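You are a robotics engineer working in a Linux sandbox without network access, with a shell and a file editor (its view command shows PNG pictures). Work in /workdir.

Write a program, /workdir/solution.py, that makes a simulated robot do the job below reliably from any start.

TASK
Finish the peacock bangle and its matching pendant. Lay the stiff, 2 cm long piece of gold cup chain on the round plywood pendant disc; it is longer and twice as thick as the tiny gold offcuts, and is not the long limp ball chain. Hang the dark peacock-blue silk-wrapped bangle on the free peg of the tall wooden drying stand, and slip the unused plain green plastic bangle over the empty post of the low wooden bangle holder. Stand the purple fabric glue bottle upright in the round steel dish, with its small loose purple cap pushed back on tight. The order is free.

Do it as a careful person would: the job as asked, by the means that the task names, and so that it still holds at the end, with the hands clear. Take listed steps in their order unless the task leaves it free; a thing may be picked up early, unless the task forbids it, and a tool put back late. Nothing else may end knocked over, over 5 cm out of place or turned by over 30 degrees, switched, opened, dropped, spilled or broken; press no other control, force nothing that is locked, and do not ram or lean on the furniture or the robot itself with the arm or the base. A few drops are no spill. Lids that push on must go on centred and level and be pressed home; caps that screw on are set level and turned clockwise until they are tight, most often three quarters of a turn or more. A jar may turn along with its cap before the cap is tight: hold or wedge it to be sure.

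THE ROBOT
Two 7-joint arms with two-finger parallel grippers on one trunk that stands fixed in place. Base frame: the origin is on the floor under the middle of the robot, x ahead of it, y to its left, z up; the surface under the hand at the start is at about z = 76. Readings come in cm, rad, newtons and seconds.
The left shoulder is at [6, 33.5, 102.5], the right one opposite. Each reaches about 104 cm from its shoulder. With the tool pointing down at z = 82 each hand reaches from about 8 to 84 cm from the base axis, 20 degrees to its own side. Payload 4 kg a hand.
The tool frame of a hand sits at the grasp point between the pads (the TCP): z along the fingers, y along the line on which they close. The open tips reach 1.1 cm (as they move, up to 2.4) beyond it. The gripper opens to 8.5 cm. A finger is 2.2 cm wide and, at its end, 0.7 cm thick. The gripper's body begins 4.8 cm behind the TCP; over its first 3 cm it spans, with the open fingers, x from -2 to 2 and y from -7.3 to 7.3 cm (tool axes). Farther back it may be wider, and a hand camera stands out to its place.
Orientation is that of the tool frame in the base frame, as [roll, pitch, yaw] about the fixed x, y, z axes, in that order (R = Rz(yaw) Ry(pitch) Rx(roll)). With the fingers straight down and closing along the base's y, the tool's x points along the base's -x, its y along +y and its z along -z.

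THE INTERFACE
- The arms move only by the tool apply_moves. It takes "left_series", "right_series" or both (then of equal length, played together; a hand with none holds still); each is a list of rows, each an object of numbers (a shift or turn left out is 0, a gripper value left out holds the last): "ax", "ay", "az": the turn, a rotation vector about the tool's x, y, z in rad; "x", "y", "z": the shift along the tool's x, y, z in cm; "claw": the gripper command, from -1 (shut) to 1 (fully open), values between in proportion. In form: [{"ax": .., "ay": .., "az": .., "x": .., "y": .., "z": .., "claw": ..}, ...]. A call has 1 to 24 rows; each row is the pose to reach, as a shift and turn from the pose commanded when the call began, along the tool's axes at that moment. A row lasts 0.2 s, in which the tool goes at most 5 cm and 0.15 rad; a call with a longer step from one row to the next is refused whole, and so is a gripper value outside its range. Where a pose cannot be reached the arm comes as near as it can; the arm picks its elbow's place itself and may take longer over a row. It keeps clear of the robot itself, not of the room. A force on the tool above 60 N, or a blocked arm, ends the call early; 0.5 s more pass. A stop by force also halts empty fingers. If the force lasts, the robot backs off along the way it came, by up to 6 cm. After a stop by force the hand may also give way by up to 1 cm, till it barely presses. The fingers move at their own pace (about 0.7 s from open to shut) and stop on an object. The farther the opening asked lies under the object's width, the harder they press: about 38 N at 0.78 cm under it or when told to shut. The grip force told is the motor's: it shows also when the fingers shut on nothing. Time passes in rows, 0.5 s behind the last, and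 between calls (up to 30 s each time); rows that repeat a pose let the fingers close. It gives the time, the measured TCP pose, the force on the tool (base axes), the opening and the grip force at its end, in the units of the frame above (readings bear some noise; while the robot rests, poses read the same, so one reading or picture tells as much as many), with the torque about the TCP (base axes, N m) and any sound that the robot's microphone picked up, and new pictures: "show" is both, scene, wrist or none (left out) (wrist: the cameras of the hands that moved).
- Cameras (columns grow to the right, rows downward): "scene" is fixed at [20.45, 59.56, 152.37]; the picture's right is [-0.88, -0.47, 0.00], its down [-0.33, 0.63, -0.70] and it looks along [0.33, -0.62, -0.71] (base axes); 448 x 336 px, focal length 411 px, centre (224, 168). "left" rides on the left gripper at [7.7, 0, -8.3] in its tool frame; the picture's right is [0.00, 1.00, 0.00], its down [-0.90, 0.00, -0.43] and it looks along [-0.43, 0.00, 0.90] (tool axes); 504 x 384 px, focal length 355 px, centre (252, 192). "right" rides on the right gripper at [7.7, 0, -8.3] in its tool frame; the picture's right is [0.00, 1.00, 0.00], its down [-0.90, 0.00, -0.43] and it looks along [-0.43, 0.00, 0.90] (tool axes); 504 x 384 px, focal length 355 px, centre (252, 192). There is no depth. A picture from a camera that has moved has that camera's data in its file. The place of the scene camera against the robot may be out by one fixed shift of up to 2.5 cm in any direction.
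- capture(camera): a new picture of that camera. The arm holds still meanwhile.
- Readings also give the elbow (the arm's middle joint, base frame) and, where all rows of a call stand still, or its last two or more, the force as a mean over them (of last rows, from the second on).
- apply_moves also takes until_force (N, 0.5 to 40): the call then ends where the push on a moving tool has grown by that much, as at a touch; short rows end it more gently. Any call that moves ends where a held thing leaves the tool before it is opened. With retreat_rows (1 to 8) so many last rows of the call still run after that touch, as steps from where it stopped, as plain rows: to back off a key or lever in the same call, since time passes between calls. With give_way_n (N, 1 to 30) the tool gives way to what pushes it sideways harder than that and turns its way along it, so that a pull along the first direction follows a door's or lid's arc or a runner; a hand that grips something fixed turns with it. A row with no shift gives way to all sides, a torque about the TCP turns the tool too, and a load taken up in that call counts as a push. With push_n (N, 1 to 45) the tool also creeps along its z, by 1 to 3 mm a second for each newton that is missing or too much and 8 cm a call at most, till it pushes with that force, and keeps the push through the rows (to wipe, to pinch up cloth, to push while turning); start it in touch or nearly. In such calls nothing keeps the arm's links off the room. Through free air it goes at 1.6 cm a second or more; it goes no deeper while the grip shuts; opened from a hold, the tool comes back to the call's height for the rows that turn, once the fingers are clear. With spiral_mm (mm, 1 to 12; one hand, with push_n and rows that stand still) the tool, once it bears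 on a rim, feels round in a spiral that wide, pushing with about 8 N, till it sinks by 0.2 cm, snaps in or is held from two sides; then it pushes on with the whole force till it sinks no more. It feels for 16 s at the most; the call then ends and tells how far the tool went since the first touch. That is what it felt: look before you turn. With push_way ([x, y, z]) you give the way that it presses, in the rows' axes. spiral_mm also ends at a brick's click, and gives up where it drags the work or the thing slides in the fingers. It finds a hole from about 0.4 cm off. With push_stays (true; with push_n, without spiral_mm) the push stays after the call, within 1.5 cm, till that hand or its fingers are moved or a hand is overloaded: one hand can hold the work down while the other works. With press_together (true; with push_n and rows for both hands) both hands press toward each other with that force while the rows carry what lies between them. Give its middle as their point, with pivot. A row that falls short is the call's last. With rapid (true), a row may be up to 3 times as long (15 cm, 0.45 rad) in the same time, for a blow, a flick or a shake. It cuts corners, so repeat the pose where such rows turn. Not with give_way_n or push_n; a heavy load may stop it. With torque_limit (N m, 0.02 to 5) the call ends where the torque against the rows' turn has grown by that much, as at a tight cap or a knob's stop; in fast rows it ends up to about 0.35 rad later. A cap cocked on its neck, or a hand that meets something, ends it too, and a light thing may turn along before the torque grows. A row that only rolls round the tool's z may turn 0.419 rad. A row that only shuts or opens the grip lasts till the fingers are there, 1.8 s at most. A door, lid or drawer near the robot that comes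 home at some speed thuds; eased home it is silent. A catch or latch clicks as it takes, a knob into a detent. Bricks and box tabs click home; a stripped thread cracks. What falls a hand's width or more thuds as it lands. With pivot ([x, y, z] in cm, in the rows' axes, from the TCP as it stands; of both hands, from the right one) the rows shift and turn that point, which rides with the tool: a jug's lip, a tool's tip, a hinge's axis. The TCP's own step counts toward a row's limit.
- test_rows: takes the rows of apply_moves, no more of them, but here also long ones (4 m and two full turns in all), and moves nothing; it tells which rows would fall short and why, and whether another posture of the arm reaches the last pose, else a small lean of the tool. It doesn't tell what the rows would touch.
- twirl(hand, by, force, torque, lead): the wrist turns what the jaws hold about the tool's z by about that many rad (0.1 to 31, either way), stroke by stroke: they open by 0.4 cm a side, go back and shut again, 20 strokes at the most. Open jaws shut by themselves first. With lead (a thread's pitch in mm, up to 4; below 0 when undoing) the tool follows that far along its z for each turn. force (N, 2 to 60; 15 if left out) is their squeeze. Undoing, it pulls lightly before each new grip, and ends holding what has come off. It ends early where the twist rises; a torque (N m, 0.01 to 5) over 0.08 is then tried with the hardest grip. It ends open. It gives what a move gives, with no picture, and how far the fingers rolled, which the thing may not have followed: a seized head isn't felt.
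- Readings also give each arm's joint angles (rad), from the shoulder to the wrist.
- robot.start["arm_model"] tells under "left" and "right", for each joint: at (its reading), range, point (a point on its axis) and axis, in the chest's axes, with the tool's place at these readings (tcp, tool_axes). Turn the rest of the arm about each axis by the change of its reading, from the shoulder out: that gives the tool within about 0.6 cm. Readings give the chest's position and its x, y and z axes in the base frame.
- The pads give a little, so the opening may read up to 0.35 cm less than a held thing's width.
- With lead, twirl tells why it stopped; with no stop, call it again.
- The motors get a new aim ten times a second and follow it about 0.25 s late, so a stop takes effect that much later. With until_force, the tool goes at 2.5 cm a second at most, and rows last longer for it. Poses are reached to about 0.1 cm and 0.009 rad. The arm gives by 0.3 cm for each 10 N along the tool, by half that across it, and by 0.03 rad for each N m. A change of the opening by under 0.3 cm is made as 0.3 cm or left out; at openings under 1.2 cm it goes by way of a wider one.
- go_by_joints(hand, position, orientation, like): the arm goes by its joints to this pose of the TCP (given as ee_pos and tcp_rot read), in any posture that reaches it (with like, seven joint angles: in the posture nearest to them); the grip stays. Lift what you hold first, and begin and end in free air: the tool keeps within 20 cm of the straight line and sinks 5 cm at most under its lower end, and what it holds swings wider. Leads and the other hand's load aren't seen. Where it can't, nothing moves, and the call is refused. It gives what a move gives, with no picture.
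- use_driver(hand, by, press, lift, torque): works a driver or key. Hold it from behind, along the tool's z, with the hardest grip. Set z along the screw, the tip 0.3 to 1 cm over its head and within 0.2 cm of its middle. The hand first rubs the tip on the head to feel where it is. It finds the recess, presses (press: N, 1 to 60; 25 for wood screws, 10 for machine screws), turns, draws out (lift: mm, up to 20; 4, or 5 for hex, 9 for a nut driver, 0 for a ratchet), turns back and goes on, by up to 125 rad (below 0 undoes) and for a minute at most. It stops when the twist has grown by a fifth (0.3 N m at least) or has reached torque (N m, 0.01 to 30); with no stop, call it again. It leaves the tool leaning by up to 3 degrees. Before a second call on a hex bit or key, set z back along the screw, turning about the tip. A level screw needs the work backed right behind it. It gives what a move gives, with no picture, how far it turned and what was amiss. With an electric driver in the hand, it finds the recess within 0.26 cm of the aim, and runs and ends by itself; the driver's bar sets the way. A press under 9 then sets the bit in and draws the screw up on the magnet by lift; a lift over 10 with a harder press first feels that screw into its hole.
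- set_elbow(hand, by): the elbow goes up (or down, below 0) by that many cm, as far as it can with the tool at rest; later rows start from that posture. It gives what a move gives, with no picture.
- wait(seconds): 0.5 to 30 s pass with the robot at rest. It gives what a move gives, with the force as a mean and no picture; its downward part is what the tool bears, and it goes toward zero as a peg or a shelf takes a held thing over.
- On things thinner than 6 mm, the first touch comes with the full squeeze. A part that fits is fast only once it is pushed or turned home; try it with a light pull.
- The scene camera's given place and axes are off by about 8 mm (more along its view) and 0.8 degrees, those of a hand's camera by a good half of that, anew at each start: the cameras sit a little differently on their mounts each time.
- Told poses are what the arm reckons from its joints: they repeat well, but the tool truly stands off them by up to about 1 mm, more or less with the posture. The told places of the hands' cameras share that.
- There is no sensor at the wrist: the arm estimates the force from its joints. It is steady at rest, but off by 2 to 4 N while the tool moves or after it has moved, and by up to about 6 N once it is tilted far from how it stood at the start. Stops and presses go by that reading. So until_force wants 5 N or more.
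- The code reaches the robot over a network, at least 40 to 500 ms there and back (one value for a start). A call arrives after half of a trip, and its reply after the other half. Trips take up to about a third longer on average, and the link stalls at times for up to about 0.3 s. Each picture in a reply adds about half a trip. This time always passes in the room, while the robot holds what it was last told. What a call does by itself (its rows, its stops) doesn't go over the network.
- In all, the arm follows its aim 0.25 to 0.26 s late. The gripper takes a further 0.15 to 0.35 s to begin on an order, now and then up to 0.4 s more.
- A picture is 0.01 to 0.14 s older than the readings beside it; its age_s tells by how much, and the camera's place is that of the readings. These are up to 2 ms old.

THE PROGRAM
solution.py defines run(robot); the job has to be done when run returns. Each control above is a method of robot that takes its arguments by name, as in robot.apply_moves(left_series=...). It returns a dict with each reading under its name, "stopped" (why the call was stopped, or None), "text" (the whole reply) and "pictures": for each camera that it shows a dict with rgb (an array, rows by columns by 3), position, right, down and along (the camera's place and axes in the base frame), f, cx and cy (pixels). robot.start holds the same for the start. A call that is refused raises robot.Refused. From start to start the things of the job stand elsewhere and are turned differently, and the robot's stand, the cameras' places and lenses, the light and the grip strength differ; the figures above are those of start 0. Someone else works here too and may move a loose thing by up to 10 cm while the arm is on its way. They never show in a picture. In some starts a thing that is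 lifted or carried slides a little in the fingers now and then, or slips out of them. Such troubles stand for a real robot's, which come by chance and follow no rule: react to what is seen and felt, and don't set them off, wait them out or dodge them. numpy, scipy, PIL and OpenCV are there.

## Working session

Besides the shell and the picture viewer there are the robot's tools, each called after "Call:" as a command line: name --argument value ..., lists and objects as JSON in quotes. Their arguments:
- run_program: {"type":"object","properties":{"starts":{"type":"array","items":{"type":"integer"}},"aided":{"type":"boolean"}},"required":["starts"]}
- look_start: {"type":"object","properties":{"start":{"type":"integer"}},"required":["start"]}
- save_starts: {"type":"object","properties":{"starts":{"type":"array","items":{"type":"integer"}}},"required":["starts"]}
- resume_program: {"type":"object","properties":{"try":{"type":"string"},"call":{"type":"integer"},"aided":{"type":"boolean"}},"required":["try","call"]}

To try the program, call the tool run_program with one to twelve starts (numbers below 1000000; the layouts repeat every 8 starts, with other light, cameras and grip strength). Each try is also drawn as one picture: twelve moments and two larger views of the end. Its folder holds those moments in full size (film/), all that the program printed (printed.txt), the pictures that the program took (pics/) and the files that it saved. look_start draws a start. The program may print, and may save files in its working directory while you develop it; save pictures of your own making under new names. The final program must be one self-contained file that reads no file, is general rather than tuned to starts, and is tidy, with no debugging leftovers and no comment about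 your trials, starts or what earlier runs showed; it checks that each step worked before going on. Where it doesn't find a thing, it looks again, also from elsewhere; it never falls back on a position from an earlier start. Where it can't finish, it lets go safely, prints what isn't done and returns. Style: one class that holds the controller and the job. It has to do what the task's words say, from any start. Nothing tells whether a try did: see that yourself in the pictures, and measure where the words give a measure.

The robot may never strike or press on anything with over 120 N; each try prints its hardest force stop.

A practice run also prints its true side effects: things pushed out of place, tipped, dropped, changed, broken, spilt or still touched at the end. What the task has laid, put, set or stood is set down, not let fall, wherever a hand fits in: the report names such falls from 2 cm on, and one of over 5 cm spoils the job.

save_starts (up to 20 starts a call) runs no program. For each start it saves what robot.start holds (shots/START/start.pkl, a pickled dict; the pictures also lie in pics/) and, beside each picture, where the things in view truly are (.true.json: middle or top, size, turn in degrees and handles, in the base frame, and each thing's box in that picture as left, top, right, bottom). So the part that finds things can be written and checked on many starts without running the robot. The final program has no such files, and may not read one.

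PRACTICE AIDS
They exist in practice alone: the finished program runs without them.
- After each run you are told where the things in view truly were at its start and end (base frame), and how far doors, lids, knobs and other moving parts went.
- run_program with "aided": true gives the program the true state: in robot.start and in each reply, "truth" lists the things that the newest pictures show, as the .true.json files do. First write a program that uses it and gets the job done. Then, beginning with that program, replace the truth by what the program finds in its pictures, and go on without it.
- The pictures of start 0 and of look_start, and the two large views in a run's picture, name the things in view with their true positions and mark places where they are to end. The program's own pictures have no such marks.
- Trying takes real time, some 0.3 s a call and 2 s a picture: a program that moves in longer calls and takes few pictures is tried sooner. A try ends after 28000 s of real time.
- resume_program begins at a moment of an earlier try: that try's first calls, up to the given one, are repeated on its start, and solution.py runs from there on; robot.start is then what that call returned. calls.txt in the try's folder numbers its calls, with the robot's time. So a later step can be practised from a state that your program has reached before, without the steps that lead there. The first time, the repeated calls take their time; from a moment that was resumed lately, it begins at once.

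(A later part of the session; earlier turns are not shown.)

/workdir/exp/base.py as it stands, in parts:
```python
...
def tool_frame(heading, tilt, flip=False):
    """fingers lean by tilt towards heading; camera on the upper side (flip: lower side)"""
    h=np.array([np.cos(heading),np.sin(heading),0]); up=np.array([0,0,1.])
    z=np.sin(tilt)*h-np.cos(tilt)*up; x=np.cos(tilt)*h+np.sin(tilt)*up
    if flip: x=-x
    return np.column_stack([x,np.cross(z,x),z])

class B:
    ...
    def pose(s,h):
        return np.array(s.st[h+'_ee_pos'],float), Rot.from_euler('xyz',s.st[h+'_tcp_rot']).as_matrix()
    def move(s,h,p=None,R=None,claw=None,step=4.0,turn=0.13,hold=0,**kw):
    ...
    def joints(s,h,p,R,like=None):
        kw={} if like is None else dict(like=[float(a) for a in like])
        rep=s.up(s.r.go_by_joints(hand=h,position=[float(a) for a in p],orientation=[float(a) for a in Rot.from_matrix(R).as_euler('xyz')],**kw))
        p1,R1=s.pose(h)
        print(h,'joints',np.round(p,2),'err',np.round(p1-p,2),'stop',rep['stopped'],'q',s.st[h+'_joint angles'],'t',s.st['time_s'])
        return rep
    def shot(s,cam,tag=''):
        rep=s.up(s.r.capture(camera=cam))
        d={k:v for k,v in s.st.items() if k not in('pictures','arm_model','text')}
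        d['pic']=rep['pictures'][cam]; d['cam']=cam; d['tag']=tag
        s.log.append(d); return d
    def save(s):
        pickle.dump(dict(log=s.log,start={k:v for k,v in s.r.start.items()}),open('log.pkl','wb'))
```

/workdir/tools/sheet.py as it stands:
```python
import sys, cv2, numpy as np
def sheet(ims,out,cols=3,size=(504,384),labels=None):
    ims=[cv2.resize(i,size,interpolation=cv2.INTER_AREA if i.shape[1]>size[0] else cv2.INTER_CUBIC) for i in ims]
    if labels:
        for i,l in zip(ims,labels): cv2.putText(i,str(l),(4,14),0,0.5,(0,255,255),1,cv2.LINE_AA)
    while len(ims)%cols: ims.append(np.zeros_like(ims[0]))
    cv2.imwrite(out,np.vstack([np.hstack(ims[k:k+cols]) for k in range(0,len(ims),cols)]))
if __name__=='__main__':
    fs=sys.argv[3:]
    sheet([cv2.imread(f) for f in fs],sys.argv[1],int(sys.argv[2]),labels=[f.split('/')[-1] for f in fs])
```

View /workdir/view/a.png

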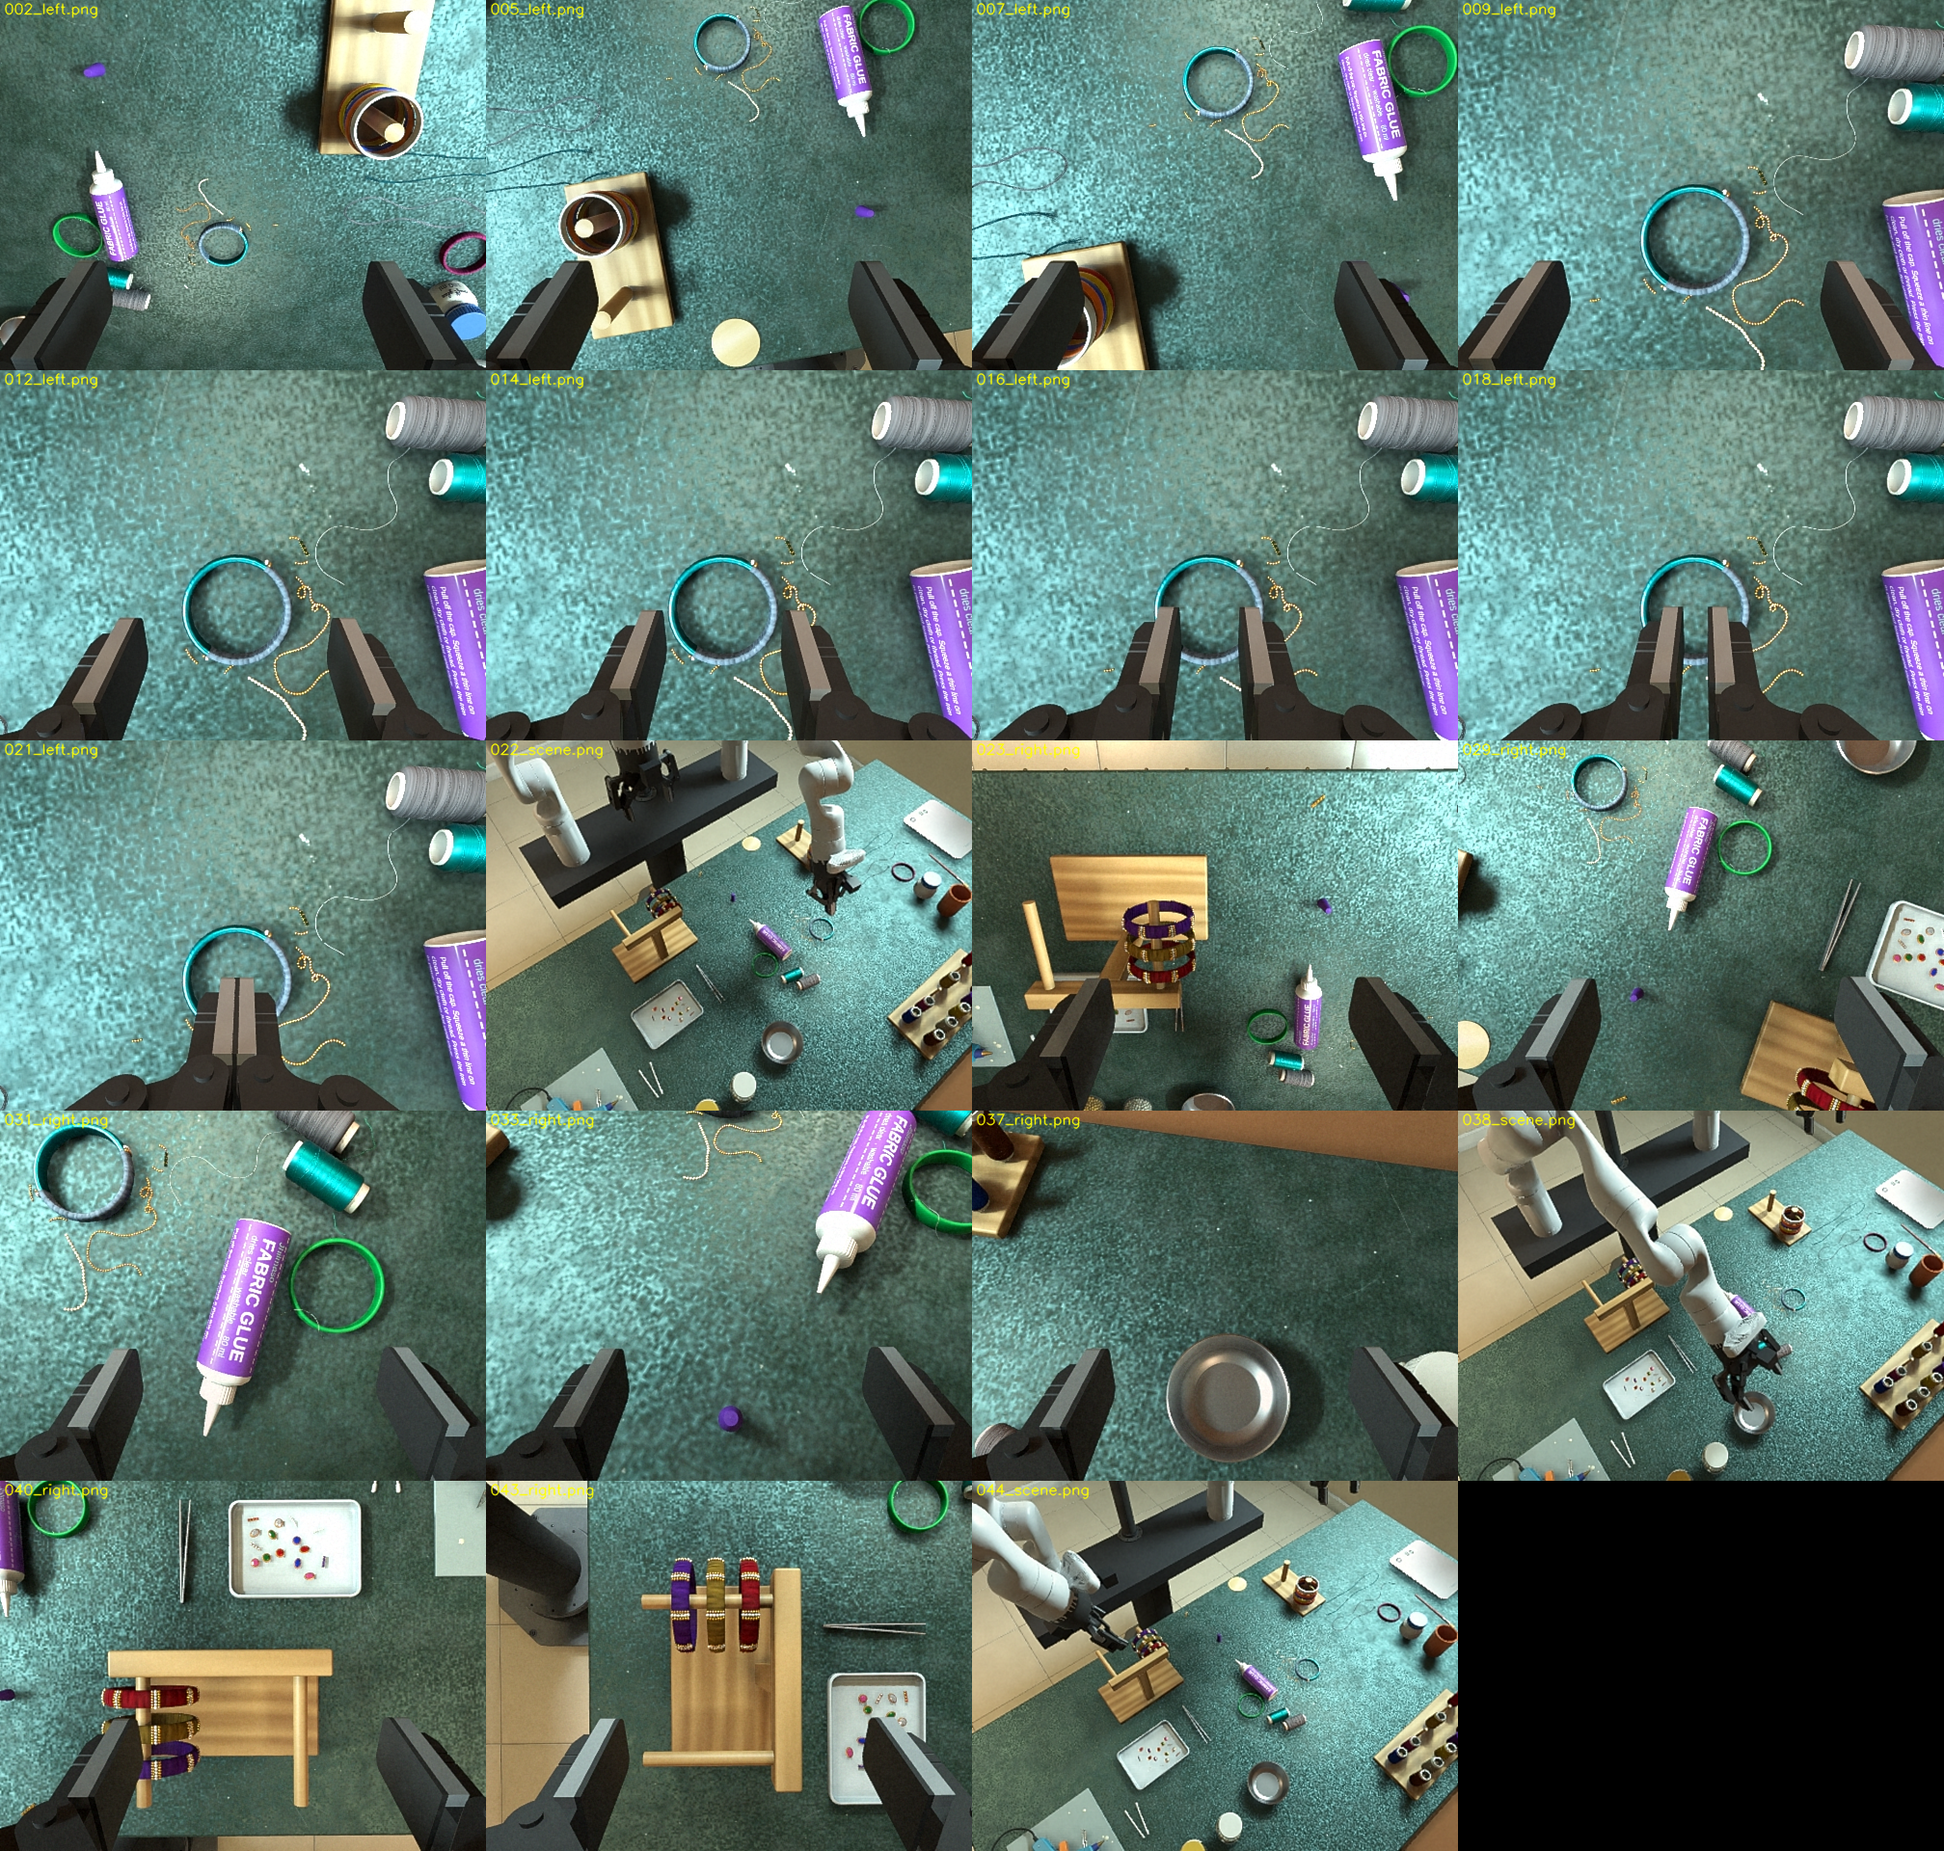

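```bash
cd /workdir; cat > exp/calib1.py <<'E'
import pickle, sys, time, numpy as np, cv2
from scipy.spatial.transform import Rotation as Rot
from scipy.optimize import least_squares
L=pickle.load(open(sys.argv[1],'rb'))
np.set_printoptions(precision=3,suppress=True,linewidth=150)
sift=cv2.SIFT_create(3000,contrastThreshold=0.01)
for cam in ('left','right'):
    V=[]
    for d in L['log']:
        if d['cam']!=cam: continue
        p=d['pic']; Rc=np.column_stack([p['right'],p['down'],p['along']]); c=np.array(p['position'])
        if any(np.linalg.norm(c-v['c'])<0.5 for v in V): continue
        Rt=Rot.from_euler('xyz',d[cam+'_tcp_rot']).as_matrix(); pt=np.array(d[cam+'_ee_pos'])
        print(cam,Rt.T@(c-pt),Rot.from_matrix(Rt.T@Rc).as_rotvec(),p['f'])
        g=cv2.cvtColor(p['rgb'],cv2.COLOR_RGB2GRAY)
        m=np.full(g.shape,255,np.uint8); m[260:,:130]=0; m[260:,-130:]=0
        t=time.time(); k,de=sift.detectAndCompute(g,m)
        V.append(dict(R=Rc,c=c,k=np.array([a.pt for a in k]),de=de,f=p['f']))
    def back(v,uv,x):
        n=(uv-[251.5+x[9],191.5+x[10]])/(v['f']*(1+x[7])); n=n*(1+x[8]*(n**2).sum(1,keepdims=True))
        R=v['R']@Rot.from_rotvec(x[3:6]).as_matrix(); c=v['c']+v['R']@x[:3]
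        d=np.c_[n,np.ones(len(n))]@R.T
        return (c+d*((76+x[6]-c[2])/d[:,2:]))[:,:2]
    M=[]
    for i in range(len(V)):
        for j in range(i):
            mm=[a for a,b in cv2.BFMatcher().knnMatch(V[i]['de'],V[j]['de'],k=2) if a.distance<0.8*b.distance]
            if len(mm)<8: continue
            a=V[i]['k'][[m.queryIdx for m in mm]]; b=V[j]['k'][[m.trainIdx for m in mm]]
            A=back(V[i],a,np.zeros(11)); Bb=back(V[j],b,np.zeros(11))
            ok=np.linalg.norm(A-Bb,axis=1)<2.5
            if ok.sum()<8: continue
            H,inl=cv2.findHomography(A[ok],Bb[ok],cv2.RANSAC,0.12); inl=inl.ravel()>0
            print(i,j,len(mm),ok.sum(),inl.sum(),np.median((A-Bb)[ok][inl],axis=0))
            if inl.sum()>=10: M.append((i,j,a[ok][inl],b[ok][inl]))
    for free in ([0,1,2,3,4,5,6],[0,1,2,3,4,5,6,7,8]):
        def res(y):
            x=np.zeros(11); x[free]=y
            return np.concatenate([(back(V[i],a,x)-back(V[j],b,x)).ravel() for i,j,a,b in M]+[x*0.05/np.array([.5,.5,.5,.01,.01,.01,1,.01,.05,1,1])])
        r=least_squares(res,np.zeros(len(free)),loss='soft_l1',f_scale=0.05)
        print(cam,np.round(r.x,4).tolist(),'rms',np.sqrt(np.mean(r.fun**2)),np.median(abs(r.fun)))
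        x=np.zeros(11); x[free]=r.x
        print([ (i,j,np.round(np.median(back(V[i],a,x)-back(V[j],b,x),axis=0),2).tolist()) for i,j,a,b in M])
E
python3 exp/calib1.py runs/003_start8/log.pkl; python3 - <<'E'
import cv2,numpy as np
ims=[cv2.imread(f'/workdir/runs/003_start8/pics/{n}.png') for n in ('009_left','021_left','031_right','037_right')]
ims=[cv2.resize(i,None,fx=1.8,fy=1.8,interpolation=cv2.INTER_CUBIC) for i in ims]
cv2.imwrite('/workdir/view/a.png',np.vstack([np.hstack(ims[:2]),np.hstack(ims[2:])]))
E
```

```text
left [ 7.66   0.047 -8.28 ] [-0.349 -0.35   1.539] 355.4
left [ 7.735 -0.058 -8.326] [-0.349 -0.349  1.541] 355.4
left [ 7.669 -0.031 -8.249] [-0.349 -0.349  1.54 ] 355.4
left [ 7.654 -0.072 -8.275] [-0.349 -0.346  1.539] 355.4
1 0 438 404 354 [-0.385 -0.106]
2 0 99 78 55 [-0.508 -0.105]
2 1 625 610 554 [-0.096  0.033]
3 1 25 9 8 [-0.384  0.167]
3 2 85 67 62 [-0.282  0.146]
left [0.347, 0.4004, -3.1232, -0.0051, -0.0087, 0.0061, 3.6593] rms 0.030850039688050654 0.01634940257758899
[(1, 0, [0.0, 0.0]), (2, 0, [-0.01, -0.0]), (2, 1, [0.0, -0.01]), (3, 2, [-0.01, 0.04])]
left [0.3834, 0.9236, -5.2797, -0.004, -0.0085, 0.0051, 5.7435, 0.0031, -0.0026] rms 0.031899476247219546 0.015906260086637758
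[(1, 0, [-0.0, -0.0]), (2, 0, [-0.0, 0.0]), (2, 1, [0.0, -0.01]), (3, 2, [-0.01, 0.03])]
right [ 7.68  -0.038 -8.27 ] [-0.349 -0.349  1.539] 355.4
right [ 7.709  0.015 -8.227] [-0.351 -0.348  1.54 ] 355.4
right [ 7.516  0.058 -8.182] [-0.352 -0.347  1.541] 355.4
right [ 7.588  0.047 -8.212] [-0.351 -0.351  1.541] 355.4
right [ 7.666  0.031 -8.287] [-0.349 -0.349  1.539] 355.4
right [ 7.714  0.043 -8.247] [-0.35  -0.346  1.541] 355.4
right [ 7.666  0.002 -8.266] [-0.352 -0.35   1.54 ] 355.4
1 0 51 19 7 [-0.414 -1.118]
2 1 199 179 120 [0.28  0.028]
3 0 65 56 42 [ 0.457 -0.962]
3 1 70 45 38 [0.285 0.231]
3 2 63 9 6 [-0.165  0.269]
5 0 66 17 12 [-0.227 -1.348]
5 1 103 57 44 [-0.456 -0.299]
6 0 89 33 28 [ 0.345 -0.757]
6 1 126 68 59 [0.031 0.338]
6 5 591 516 491 [0.501 0.602]
right [-0.6169, 0.3945, -0.4303, 0.0095, 0.0014, 0.0074, -0.0806] rms 0.052654814692297165 0.01893349510214648
[(2, 1, [0.01, -0.01]), (3, 0, [-0.02, -0.02]), (3, 1, [-0.03, 0.0]), (5, 0, [-0.03, -0.05]), (5, 1, [0.01, 0.0]), (6, 0, [-0.02, -0.06]), (6, 1, [-0.01, 0.01]), (6, 5, [-0.01, 0.0])]
right [-0.616, 0.397, -0.4225, 0.0096, 0.0014, 0.0073, -0.0843, 0.0002, 0.001] rms 0.05260393670130129 0.01915347197442152
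[(2, 1, [0.01, -0.01]), (3, 0, [-0.02, -0.02]), (3, 1, [-0.03, 0.0]), (5, 0, [-0.03, -0.05]), (5, 1, [0.01, 0.0]), (6, 0, [-0.02, -0.06]), (6, 1, [-0.01, 0.01]), (6, 5, [-0.01, 0.0])]
```

View /workdir/view/a.png

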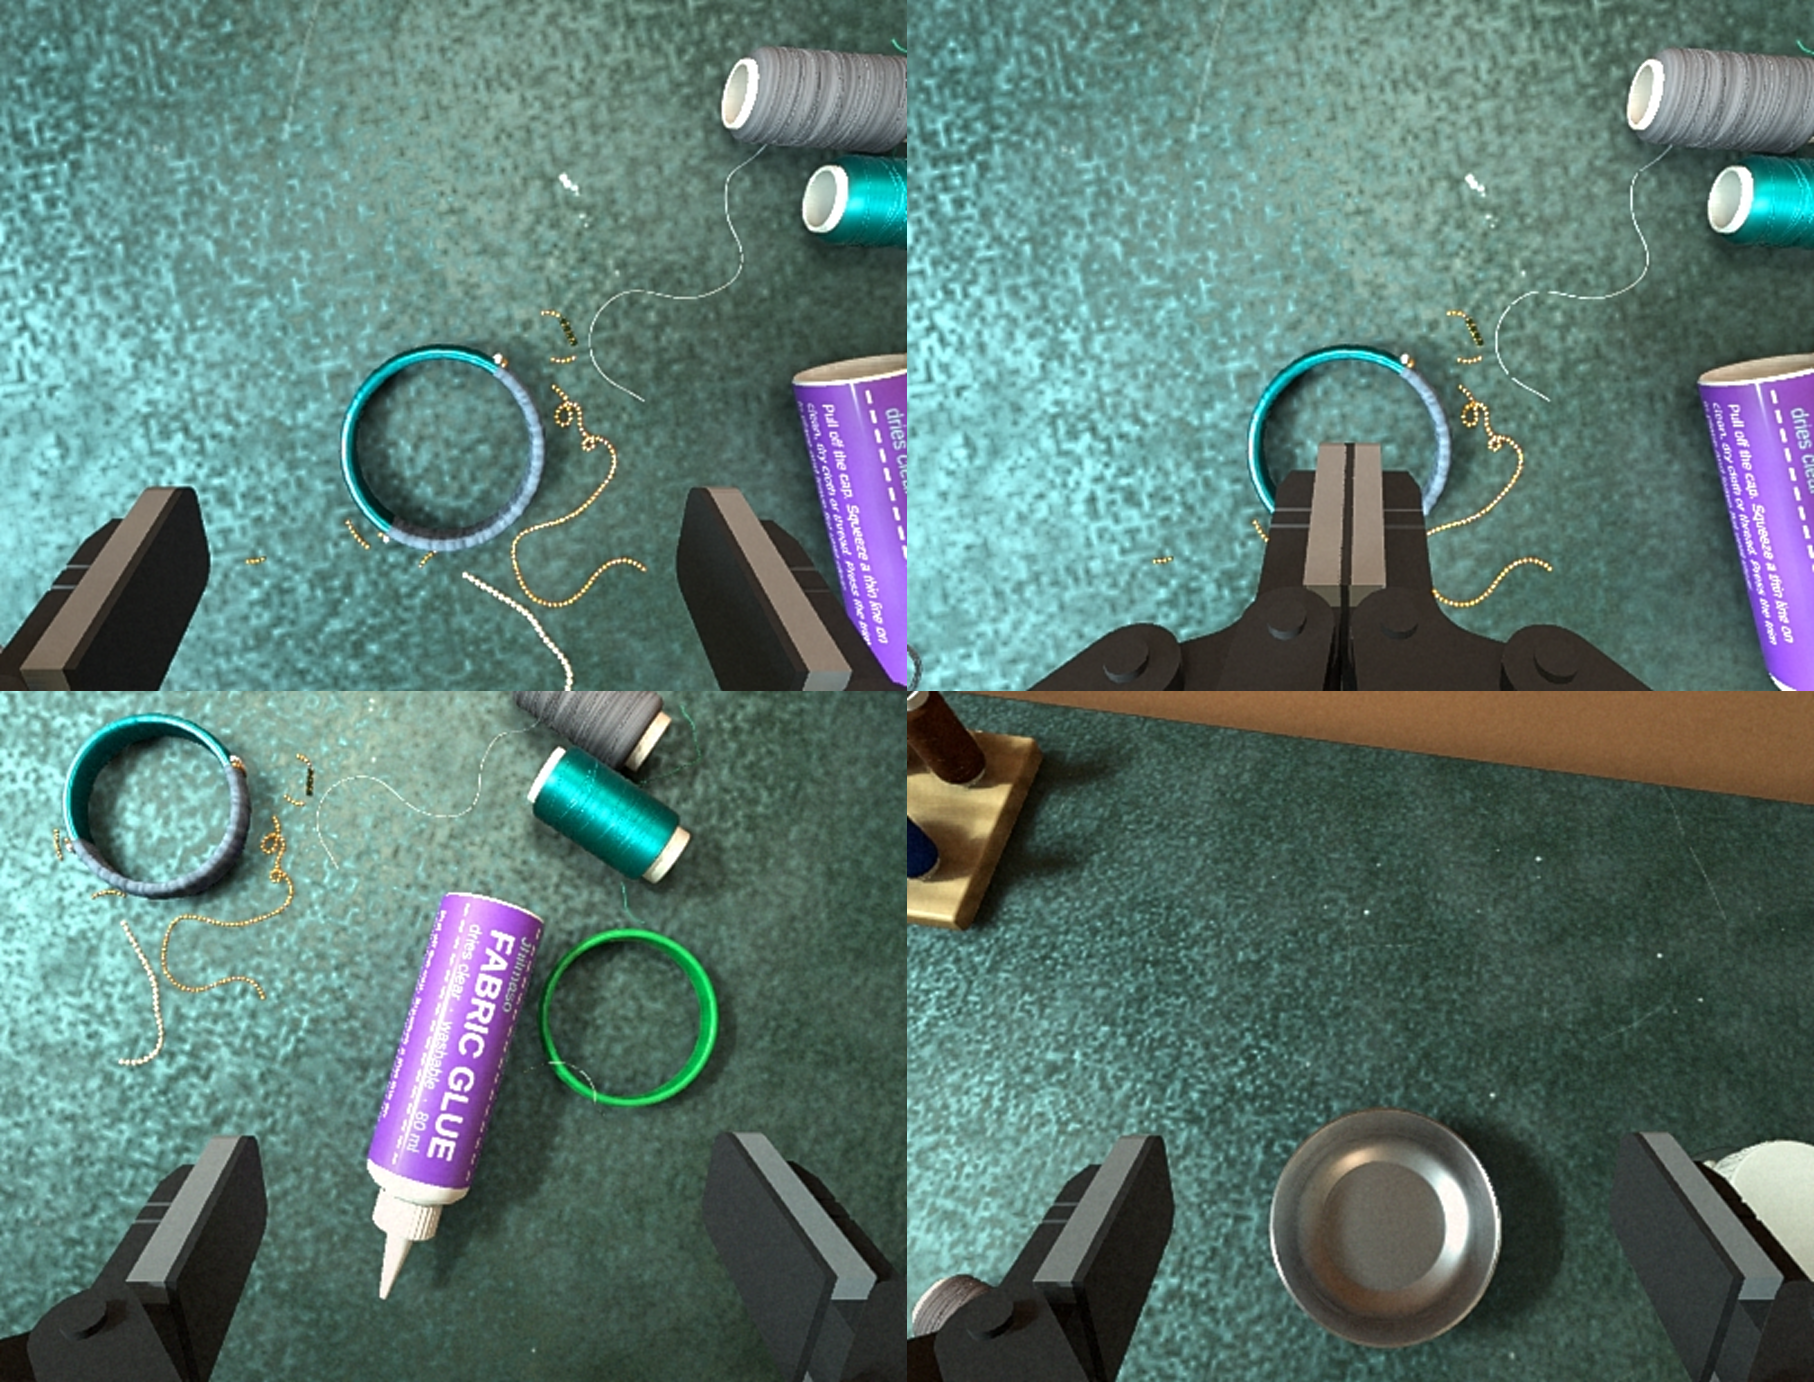

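```bash
cd /workdir
cat >> exp/base.py <<'E'

def tip(w): return 1.1+np.sqrt(5.75**2-(3.7-(8.5-w)/2)**2)-4.4
def claw(w): return float(np.clip(w/4.25-1,-1,1))
def corner_tcp(R,point,w):
    """TCP that puts the lowest pad corner at point"""
    sx=-np.sign(R[2,0]) if abs(R[2,0])>0.02 else 0
    return np.array(point,float)-R[:,2]*tip(w)-R[:,0]*1.1*sx
E
cat exp/base.py > solution.py; cat >> solution.py <<'E'

def run(robot):
    b=B(robot); D=np.radians; Z=np.array([0,0,1.])
    def say(): 
        print('   ',[l for l in b.st['text'].split('\n') if not l.startswith(('left_','right_','chest','time'))])
    def truth(*names):
        for t in b.st.get('truth',[]):
            if any(n in t['name'] for n in names): print('    T',t['name'],t.get('centre'),t.get('yaw'),t.get('tilt'))
    try:
        b.move('left',[32,55,112])
        # bottle
        R=tool_frame(D(4),D(20),True)
        g=np.array([68.0,-4.7,77.9]); tcp=g-R[:,2]*0.6
        print(robot.test_rows(right_series=[dict(x=-20,y=10,z=10)])['text'])
        print(robot.test_rows(right_series=[dict(x=-20,y=10,z=10),dict(x=-80,y=10,z=10,az=-2)]))
        b.move('right',tcp+Z*25,R); b.shot('right')
        b.move('right',tcp+Z*10,R,claw=claw(6)); b.shot('right')
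        b.move('right',tcp,R,until_force=8); b.shot('right')
        b.move('right',claw=-1); say(); b.shot('right'); b.shot('scene')
        b.move('right',tcp+Z*20,R); b.shot('right'); truth('bottle','plastic'); 
        p,_=b.pose('right')
        for k in (1,2,3):
            b.move('right',p,tool_frame(D(4+2*k),D(20+50*k/3),True)@Rot.from_rotvec([0,0,-np.pi*k/3]).as_matrix()); say()
        b.shot('right'); b.shot('scene'); truth('bottle')
        R=tool_frame(D(10),D(70))
        dish=np.array([91,-20.3,76.2]); tcp=dish+Z*7.5-R[:,2]*0.6
        b.move('right',tcp+Z*14,R); b.shot('right')
        b.move('right',tcp+Z*2,R); b.shot('right')
        b.move('right',tcp-Z*1,R,until_force=5,step=0.3); say(); b.shot('right'); b.shot('scene'); truth('bottle','dish')
        b.move('right',claw=claw(7)); b.shot('right'); truth('bottle','dish')
        p,_=b.pose('right'); b.move('right',p-R[:,2]*8,R); b.shot('right'); 
        b.move('right',p-R[:,2]*8+Z*18,tool_frame(D(10),D(50))); b.shot('right'); truth('bottle','dish')
        # cap
        R=tool_frame(D(33),D(55)); tcp=corner_tcp(R,[52,-4,76.8],1.2)
        b.move('right',[62,0,105],R)
        b.move('right',tcp+Z*20,R,claw=claw(4)); b.shot('right')
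        b.move('right',tcp+Z*5,R); b.shot('right')
        b.move('right',tcp,R,until_force=8); b.shot('right')
        b.move('right',claw=-1); say(); b.shot('right'); truth('cap')
        b.move('right',tcp+Z*20,R); b.shot('right'); truth('cap')
        b.move('right',[75,-5,100],R)
        R=tool_frame(D(10),D(55)); tcp=corner_tcp(R,[91,-20.3,76.2+14.6+0.8],1.2)
        b.move('right',tcp+Z*6,R); b.shot('right')
        b.move('right',tcp+Z*1,R); b.shot('right'); b.shot('scene'); truth('cap','bottle')
    finally:
        b.save()
E
```

```text
(no output)
```

Call:
run_program --starts '[8]' --aided true

```text
start 8: the program ran to its end; ended at 73 s after 57 calls; force stops 0; side effects: none; picture: runs/004_start8/film.png
truly, at the start (base frame, cm): gold cup chain middle [38.6, -6.3, 76.2], turned -48.0 degrees; plywood pendant disc middle [38.7, 14.1, 76.1], turned 116.0 degrees; peacock silk bangle middle [75.1, 9.2, 76.6], turned -90.0 degrees; drying peg top [50.0, -35.5, 92.7], turned -90.0 degrees; plastic bangle middle [73.6, -10.4, 76.6], turned -90.0 degrees; front bangle post top [47.4, 26.0, 77.4], turned -90.0 degrees; fabric glue bottle middle [68.2, -4.7, 77.9], turned 94.0 degrees; steel dish middle [91.0, -20.3, 77.6], turned 58.0 degrees; beaded silk bangle middle [48.2, -24.5, 89.7], turned -90.0 degrees; beaded silk bangle middle [50.6, -24.5, 89.7], turned -90.0 degrees; beaded silk bangle middle [53.0, -24.5, 89.7], turned -90.0 degrees; plastic bangle middle [56.5, 26.1, 82.9], turned -18.0 degrees; glue cap middle [52.0, -4.0, 77.5], turned -90.0 degrees; plastic bangle middle [56.7, 25.9, 81.7], turned -36.0 degrees; plastic bangle middle [56.6, 26.1, 80.5], turned -54.0 degrees; plastic bangle middle [56.4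, 25.8, 79.3], turned -72.0 degrees
truly, at the end (base frame, cm): gold cup chain middle [38.6, -6.3, 76.2], turned -48.0 degrees; plywood pendant disc middle [38.7, 14.1, 76.1], turned 116.0 degrees; peacock silk bangle middle [75.1, 9.2, 76.6], turned -90.0 degrees; drying peg top [50.0, -35.5, 92.7], turned -90.0 degrees; plastic bangle middle [73.6, -10.4, 76.6], turned -90.0 degrees; front bangle post top [47.4, 26.0, 77.4], turned -90.0 degrees; fabric glue bottle middle [89.1, -18.2, 83.3], turned -99.0 degrees; steel dish middle [94.1, -23.1, 77.6], turned 51.0 degrees; silk thread spool middle [80.3, -7.0, 77.4], turned 166.0 degrees; teal thread end middle [83.7, -8.7, 76.1]; silk thread spool middle [84.0, -4.9, 77.4], turned 165.0 degrees; tweezers middle [68.5, -24.4, 76.4], turned -2.0 degrees; tweezer leg middle [67.3, -24.9, 76.4], turned to -0.0 degrees (shut 0.0, open 5.0); silver thread end middle [79.2, 0.3, 76.0]; green stone strip middle [78.1, 4.3, 76.1], turned -164.0 degrees; lid middle [93.0, -33.5, 84.4], turned -90.0 degrees
truly, parts that move: tweezer leg turns from 0 (shut) to 5 (open) degrees: -0 at the start, -0 to -0 on the way, -0 at the end
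e shoulder); short by 0.4 cm and 0.017 rad)', "right joints allow a turn about the tool's z of: [6.283, 0.0]"]
    T fabric glue bottle [89.3, -19.1, 83.7] -101.0 7
    T steel dish [94.1, -23.1, 77.6] 51.0 0
right move [ 88.73 -19.16  84.15] err [-0.01 -0.01  0.07] 0.0008 stop None F [0.2, 0.8, 3.0] open 7.0 0.0 q [0.19, 1.103, 0.012, 1.45, 3.058, 0.618, 3.061] t 57.0
    T fabric glue bottle [89.1, -18.2, 83.3] -99.0 0
    T steel dish [94.1, -23.1, 77.6] 51.0 0
right move [ 81.32 -20.48  86.96] err [ 6.42  1.17 -2.23] 0.123 stop None F [0.5, 0.9, 2.9] open 7.0 0.0 q [0.199, 1.08, 0.023, 1.496, 3.06, 0.639, 3.068] t 58.1
right move [ 81.32 -20.48 104.96] err [  4.98   1.11 -15.62] 0.2839 stop None F [-0.4, 0.6, 3.6] open 7.0 0.0 q [0.215, 0.942, 0.047, 1.534, 3.06, 0.468, 3.079] t 59.5
    T fabric glue bottle [89.1, -18.2, 83.3] -99.0 0
    T steel dish [94.1, -23.1, 77.6] 51.0 0
right move [ 62.   0. 105.] err [ 22.27 -17.53 -14.25] 0.4939 stop None F [-0.4, 1.6, 3.6] open 7.0 0.0 q [0.269, 0.888, 0.079, 1.593, 3.044, 0.459, 3.081] t 60.8
right move [50.85 -4.75 99.11] err [ 31.2  -11.89  -7.76] 0.4735 stop None F [0.6, 0.6, 4.3] open 4.01 0.0 q [0.295, 0.846, 0.087, 1.667, 3.044, 0.482, 3.081] t 62.3
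right move [50.85 -4.75 84.11] err [ 28.57 -10.68   6.77] 0.4443 stop None F [0.8, 0.9, 2.8] open 4.01 0.1 q [0.328, 0.82, 0.094, 1.745, 3.049, 0.52, 3.081] t 63.5
right move [50.85 -4.75 79.11] err [25.38 -9.32 10.66] 0.4159 stop None F [1.9, 0.1, 2.5] open 4.01 0.0 q [0.367, 0.806, 0.099, 1.841, 3.046, 0.593, 3.079] t 66.1
right move [ 76.23 -14.07  89.77] err [-0.01  0.02 -0.12] 0.0 stop None F [1.9, 0.4, 2.9] open 0.0 29.7 q [0.367, 0.806, 0.099, 1.843, 3.046, 0.593, 3.079] t 67.9
    ["right joints allow a turn about the tool's z of: [6.283, 0.0]"]
right move [50.85 -4.75 99.11] err [23.24 -8.35 -8.49] 0.3892 stop None F [0.6, 1.8, 1.7] open 0.0 29.8 q [0.401, 0.761, 0.113, 1.895, 3.047, 0.586, 3.081] t 69.0
right move [ 75.  -5. 100.] err [-0.96 -7.71 -8.97] 0.3829 stop None F [-0.2, 1.5, 2.2] open 0.0 29.2 q [0.405, 0.752, 0.113, 1.892, 3.054, 0.576, 3.077] t 70.2
right move [ 89.65 -20.54  99.91] err [-13.28   6.94  -7.48] 0.1045 stop None F [-0.1, 1.8, 2.8] open 0.0 29.8 q [0.394, 0.74, 0.131, 1.806, 3.054, 0.457, 3.075] t 71.0
right move [ 89.65 -20.54  94.91] err [-11.68   6.19  -2.12] 0.0949 stop None F [0.3, 0.6, 1.8] open 0.0 28.8 q [0.389, 0.752, 0.147, 1.751, 3.046, 0.403, 3.079] t 72.2
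    T fabric glue bottle [89.1, -18.2, 83.3] -99.0 0
```

```bash
cd /workdir; head -22 runs/004_start8/printed.txt | cut -c1-700; python3 tools/sheet.py view/a.png 4 $(ls runs/004_start8/pics/*.png | grep -v 000_ | head -12)
```

```text
left move [ 32.  55. 112.] err [ 0.04 -0.02 -0.03] 0.0028 stop None F [3.0, 1.5, 1.1] open 8.53 0.1 q [-1.669, 0.707, -1.908, 1.531, 0.686, 1.819, 3.002] t 5.1
every row is in reach
{'stopped': None, 'text': 'right hand would fall short: row 2 (row 2: joint 4 at its end (1 is at the shoulder); short by 53.6 cm and 1.78 rad; no clear posture reaches the last pose from here)', 'right hand would fall short': 'row 2 (row 2: joint 4 at its end (1 is at the shoulder); short by 53.6 cm and 1.78 rad; no clear posture reaches the last pose from here)', 'truth': [{'name': 'gold cup chain', 'centre': [38.6, -6.3, 76.2], 'size': [2.0, 0.4, 0.4], 'yaw': -48.0, 'tilt': 0, 'foot_top_z': [76.0, 76.3]}, {'name': 'plywood pendant disc', 'centre': [38.7, 14.1, 76.1], 'size': [6.0, 6.0, 0.3], 'yaw': 116.0, 'tilt': 0, 'foot_top_z': [76.0, 76.3]}, {'name': 'peacock silk bangle', 'centre': [7
right move [ 67.8   -4.71 103.46] err [ 0.02 -0.09  0.09] 0.0036 stop None F [0.8, -0.4, -0.1] open 8.53 0.0 q [0.278, 0.745, -0.511, 0.932, 0.546, 1.255, 2.494] t 8.5
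right move [67.8  -4.71 88.46] err [ 0.05  0.16 -0.02] 0.0053 stop None F [-0.7, 0.1, 0.1] open 6.05 0.1 q [0.272, 0.85, -0.445, 1.227, 0.637, 0.878, 2.328] t 10.9
right move [67.8  -4.71 78.46] err [-0.03 -0.06 -0.04] 0.006 stop None F [0.1, -0.6, 2.1] open 6.05 0.0 q [0.312, 0.97, -0.353, 1.319, 0.73, 0.668, 2.208] t 15.8
right move [67.77 -4.77 78.42] err [ 0.05 -0.07  0.11] 0.0023 stop None F [1.2, -1.1, 3.3] open 3.84 37.9 q [0.311, 0.97, -0.354, 1.316, 0.73, 0.674, 2.211] t 17.9
    ["right joints allow a turn about the tool's z of: [6.283, -1.047]"]
right move [67.8  -4.71 98.46] err [-0.06  0.04 -0.15] 0.0086 stop None F [1.2, -0.1, -0.6] open 3.84 38.2 q [0.264, 0.771, -0.51, 1.056, 0.578, 1.126, 2.428] t 20.1
    T plastic bangle [73.6, -10.4, 76.6] -90.0 0
    T fabric glue bottle [68.2, -4.7, 97.8] 93.0 89
right move [67.74 -4.67 98.31] err [ 0.07 -0.06  0.01] 0.0095 stop None F [0.5, -0.4, 1.4] open 3.84 38.1 q [0.208, 0.648, -0.567, 1.471, 1.019, 0.728, 3.04] t 22.8
    ["right joints allow a turn about the tool's z of: [6.283, 0.0]"]
right move [67.74 -4.67 98.31] err [-0.01  0.01 -0.03] 0.7653 stop None F [-0.4, -0.1, 1.7] open 3.84 38.5 q [-0.023, 0.859, -1.131, 1.548, 1.585, 1.068, 3.056] t 24.4
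    ['right hand out of reach, approached as far as the arm can: row 4 (row 4: joint 7 at its end (1 is at the shoulder); short by 0.0 cm and 0.157 rad)', "right joints allow a turn about the tool's z of: [6.109, 0.0]"]
right move [67.74 -4.67 98.31] err [ 0.02 -0.03 -0.04] 1.8366 stop None F [0.0, -0.2, 1.6] open 3.84 38.4 q [-0.028, 0.866, -1.145, 1.553, 1.6, 1.077, 3.058] t 25.3
    ['right hand out of reach, approached as far as the arm can: row 1 (row 1: joint 7 at its end (1 is at the shoulder); short by 0.0 cm and 0.122 rad)', "right joints allow a turn about the tool's z of: [6.109, 0.0]"]
    T fabric glue bottle [68.2, -4.5, 97.8] 168.0 81
right move [ 90.44 -20.4   97.91] err [-22.61  15.62   0.39] 1.831 stop None F [0.1, 1.0, 0.9] open 3.84 38.9 q [-0.014, 0.845, -1.105, 1.557, 1.588, 1.051, 3.054] t 26.6
right move [ 90.44 -20.4   85.91] err [-22.56  15.53  12.29] 1.8299 stop None F [0.1, 0.7, 1.4] open 3.84 38.8 q [-0.026, 0.859, -1.127, 1.559, 1.604, 1.065, 3.053] t 27.8
right move [ 90.44 -20.4   82.91] err [-1.71  1.24  1.24] 0.1421 stop None F [0.4, 0.9, 2.2] open 3.81 38.1 q [0.19, 1.105, 0.012, 1.45, 3.058, 0.618, 3.061] t 55.0
    ['right hand out of reach, approached as far as the arm can: row 13 (row 13: joint 5, 7 at its end (1 is at the shoulder); short by 0.4 cm and 0.017 rad)', "right joints allow a turn about the tool's z of: [6.283, 0.0]"]
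```

View /workdir/view/a.png

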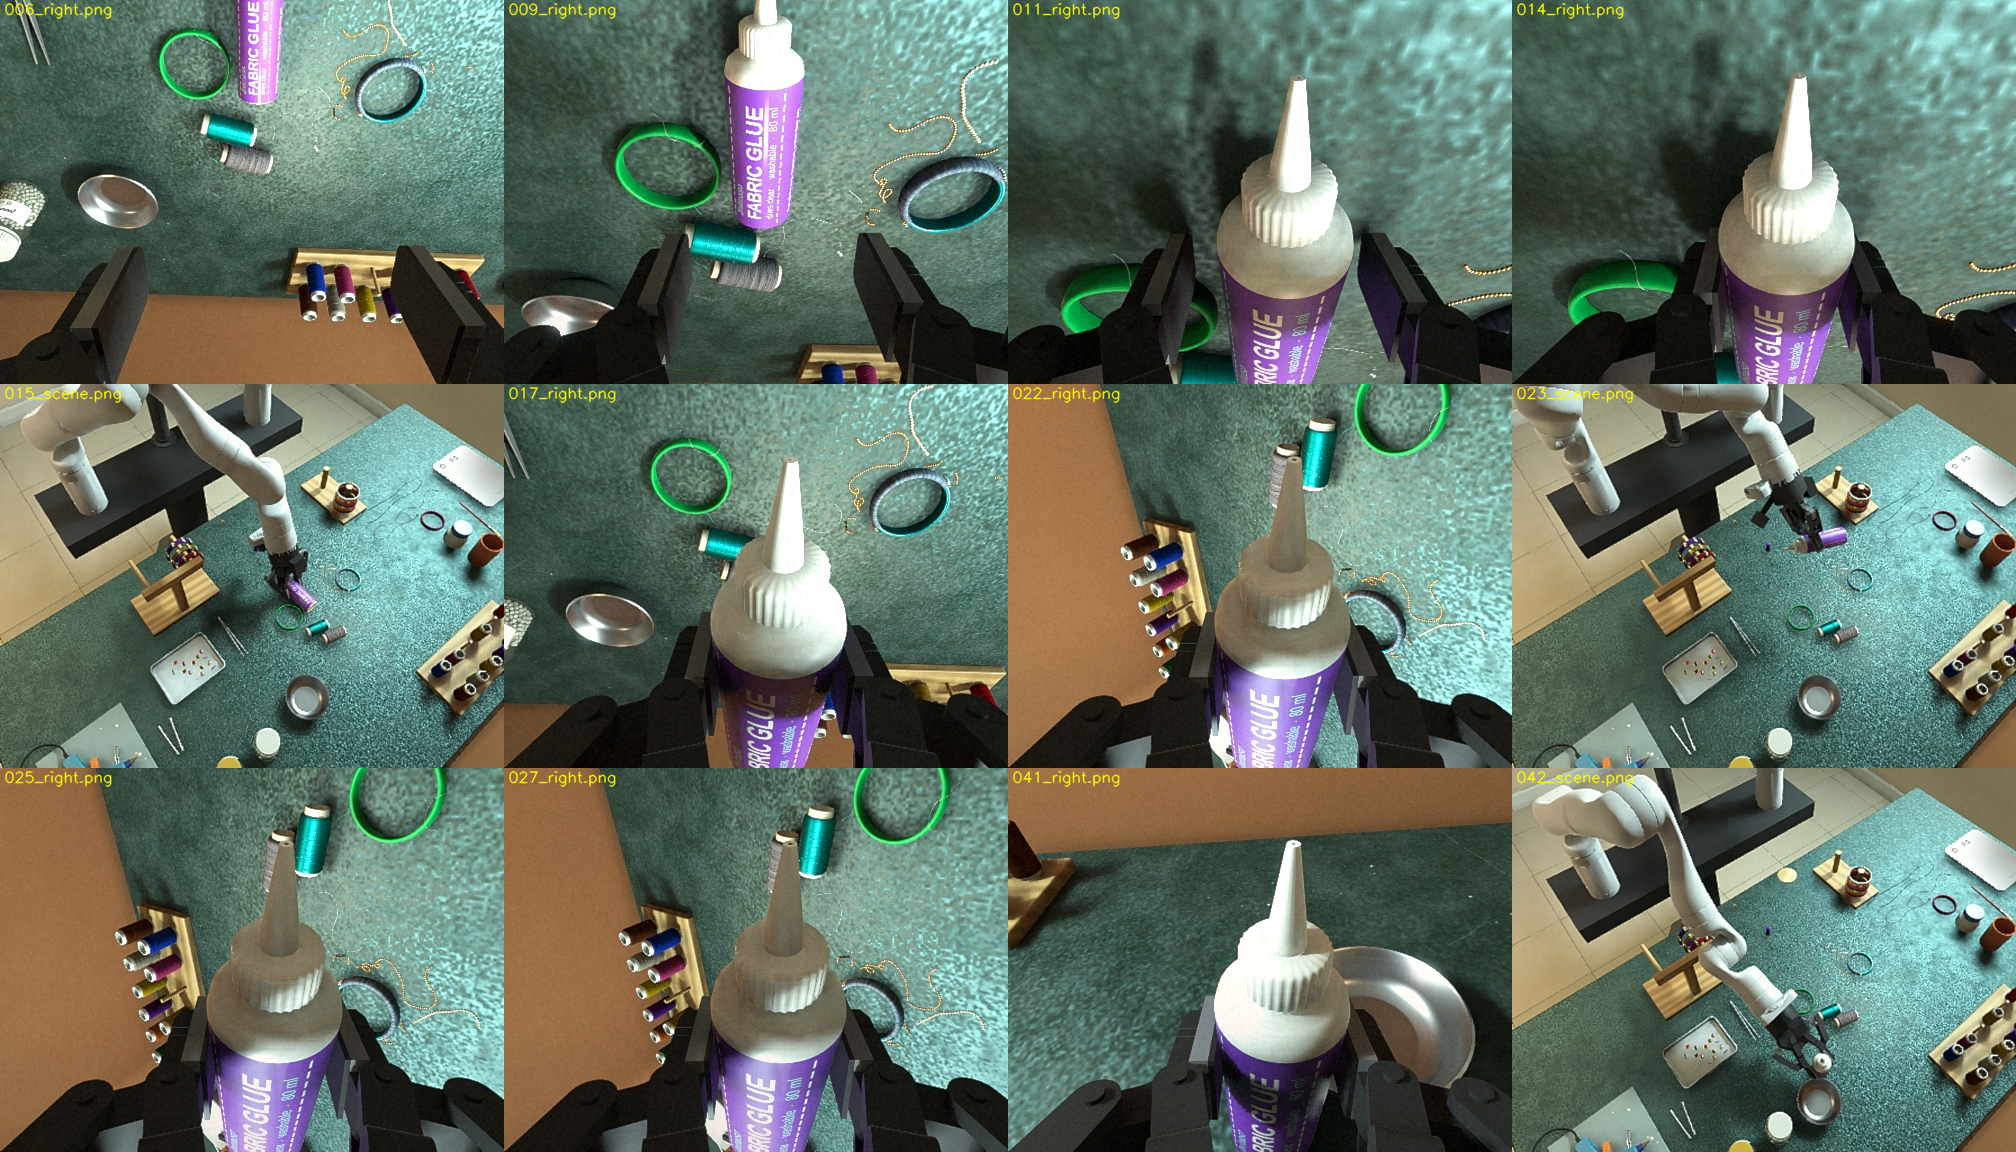

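```bash
cd /workdir; cat exp/base.py > solution.py; cat >> solution.py <<'E'

def run(robot):
    b=B(robot); D=np.radians; Z=np.array([0,0,1.])
    def say(): 
        print('   ',[l for l in b.st['text'].split('\n') if not l.startswith(('left_','right_','chest','time'))])
    def truth(*names):
        for t in b.st.get('truth',[]):
            if any(n in t['name'] for n in names): print('    T',t['name'],t.get('centre'),t.get('yaw'),t.get('tilt'))
    try:
        b.joints('left',[45,45,112],tool_frame(D(10),D(25)),like=[0,0.4,0,1.3,0,1.2,0])
        # bottle
        R=tool_frame(D(4),D(20),True)
        g=np.array([68.0,-4.7,77.9]); tcp=g-R[:,2]*0.6
        b.move('right',tcp+Z*25,R)
        b.move('right',tcp+Z*10,R,claw=claw(6))
        b.move('right',tcp,R,until_force=8)
        b.move('right',claw=-1)
        b.move('right',tcp+Z*20,R)
        p,_=b.pose('right')
        for k in (1,2,3):
            b.move('right',p+np.array([5,-3,0])*k,tool_frame(D(4+2*k),D(20+50*k/3),True)@Rot.from_rotvec([0,0,np.pi*k/3]).as_matrix())
        b.shot('right'); truth('bottle')
        R=tool_frame(D(10),D(70))
        dish=np.array([91,-20.3,76.2]); tcp=dish+Z*7.5-R[:,2]*0.6
        b.move('right',tcp+Z*14,R); b.shot('right')
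        b.move('right',tcp+Z*2,R)
        b.move('right',tcp-Z*1,R,until_force=5,step=0.3); say(); b.shot('right'); b.shot('scene'); truth('bottle','dish')
        b.move('right',claw=claw(7)); b.shot('right'); truth('bottle','dish')
        p,_=b.pose('right'); b.move('right',p-R[:,2]*8,R); b.shot('right'); 
        b.move('right',p-R[:,2]*8+Z*18,tool_frame(D(10),D(50))); b.shot('right'); truth('bottle','dish')
        # cap
        R=tool_frame(D(33),D(55)); tcp=corner_tcp(R,[52,-4,76.8],1.2)
        b.move('right',[62,0,105],R)
        b.move('right',tcp+Z*20,R,claw=claw(4))
        b.move('right',tcp+Z*5,R); b.shot('right')
        b.move('right',tcp,R,until_force=8); b.shot('right')
        b.move('right',claw=-1); say(); b.shot('right'); truth('cap')
        b.move('right',tcp+Z*20,R); b.shot('right'); truth('cap')
        b.move('right',[75,-5,100],R)
        R=tool_frame(D(10),D(55)); tcp=corner_tcp(R,[91,-20.3,76.2+14.6+0.8],1.2)
        b.move('right',tcp+Z*6,R); b.shot('right')
        b.move('right',tcp+Z*1,R); b.shot('right'); b.shot('scene'); truth('cap','bottle')
    finally:
        b.save()
E
```

```text
(no output)
```

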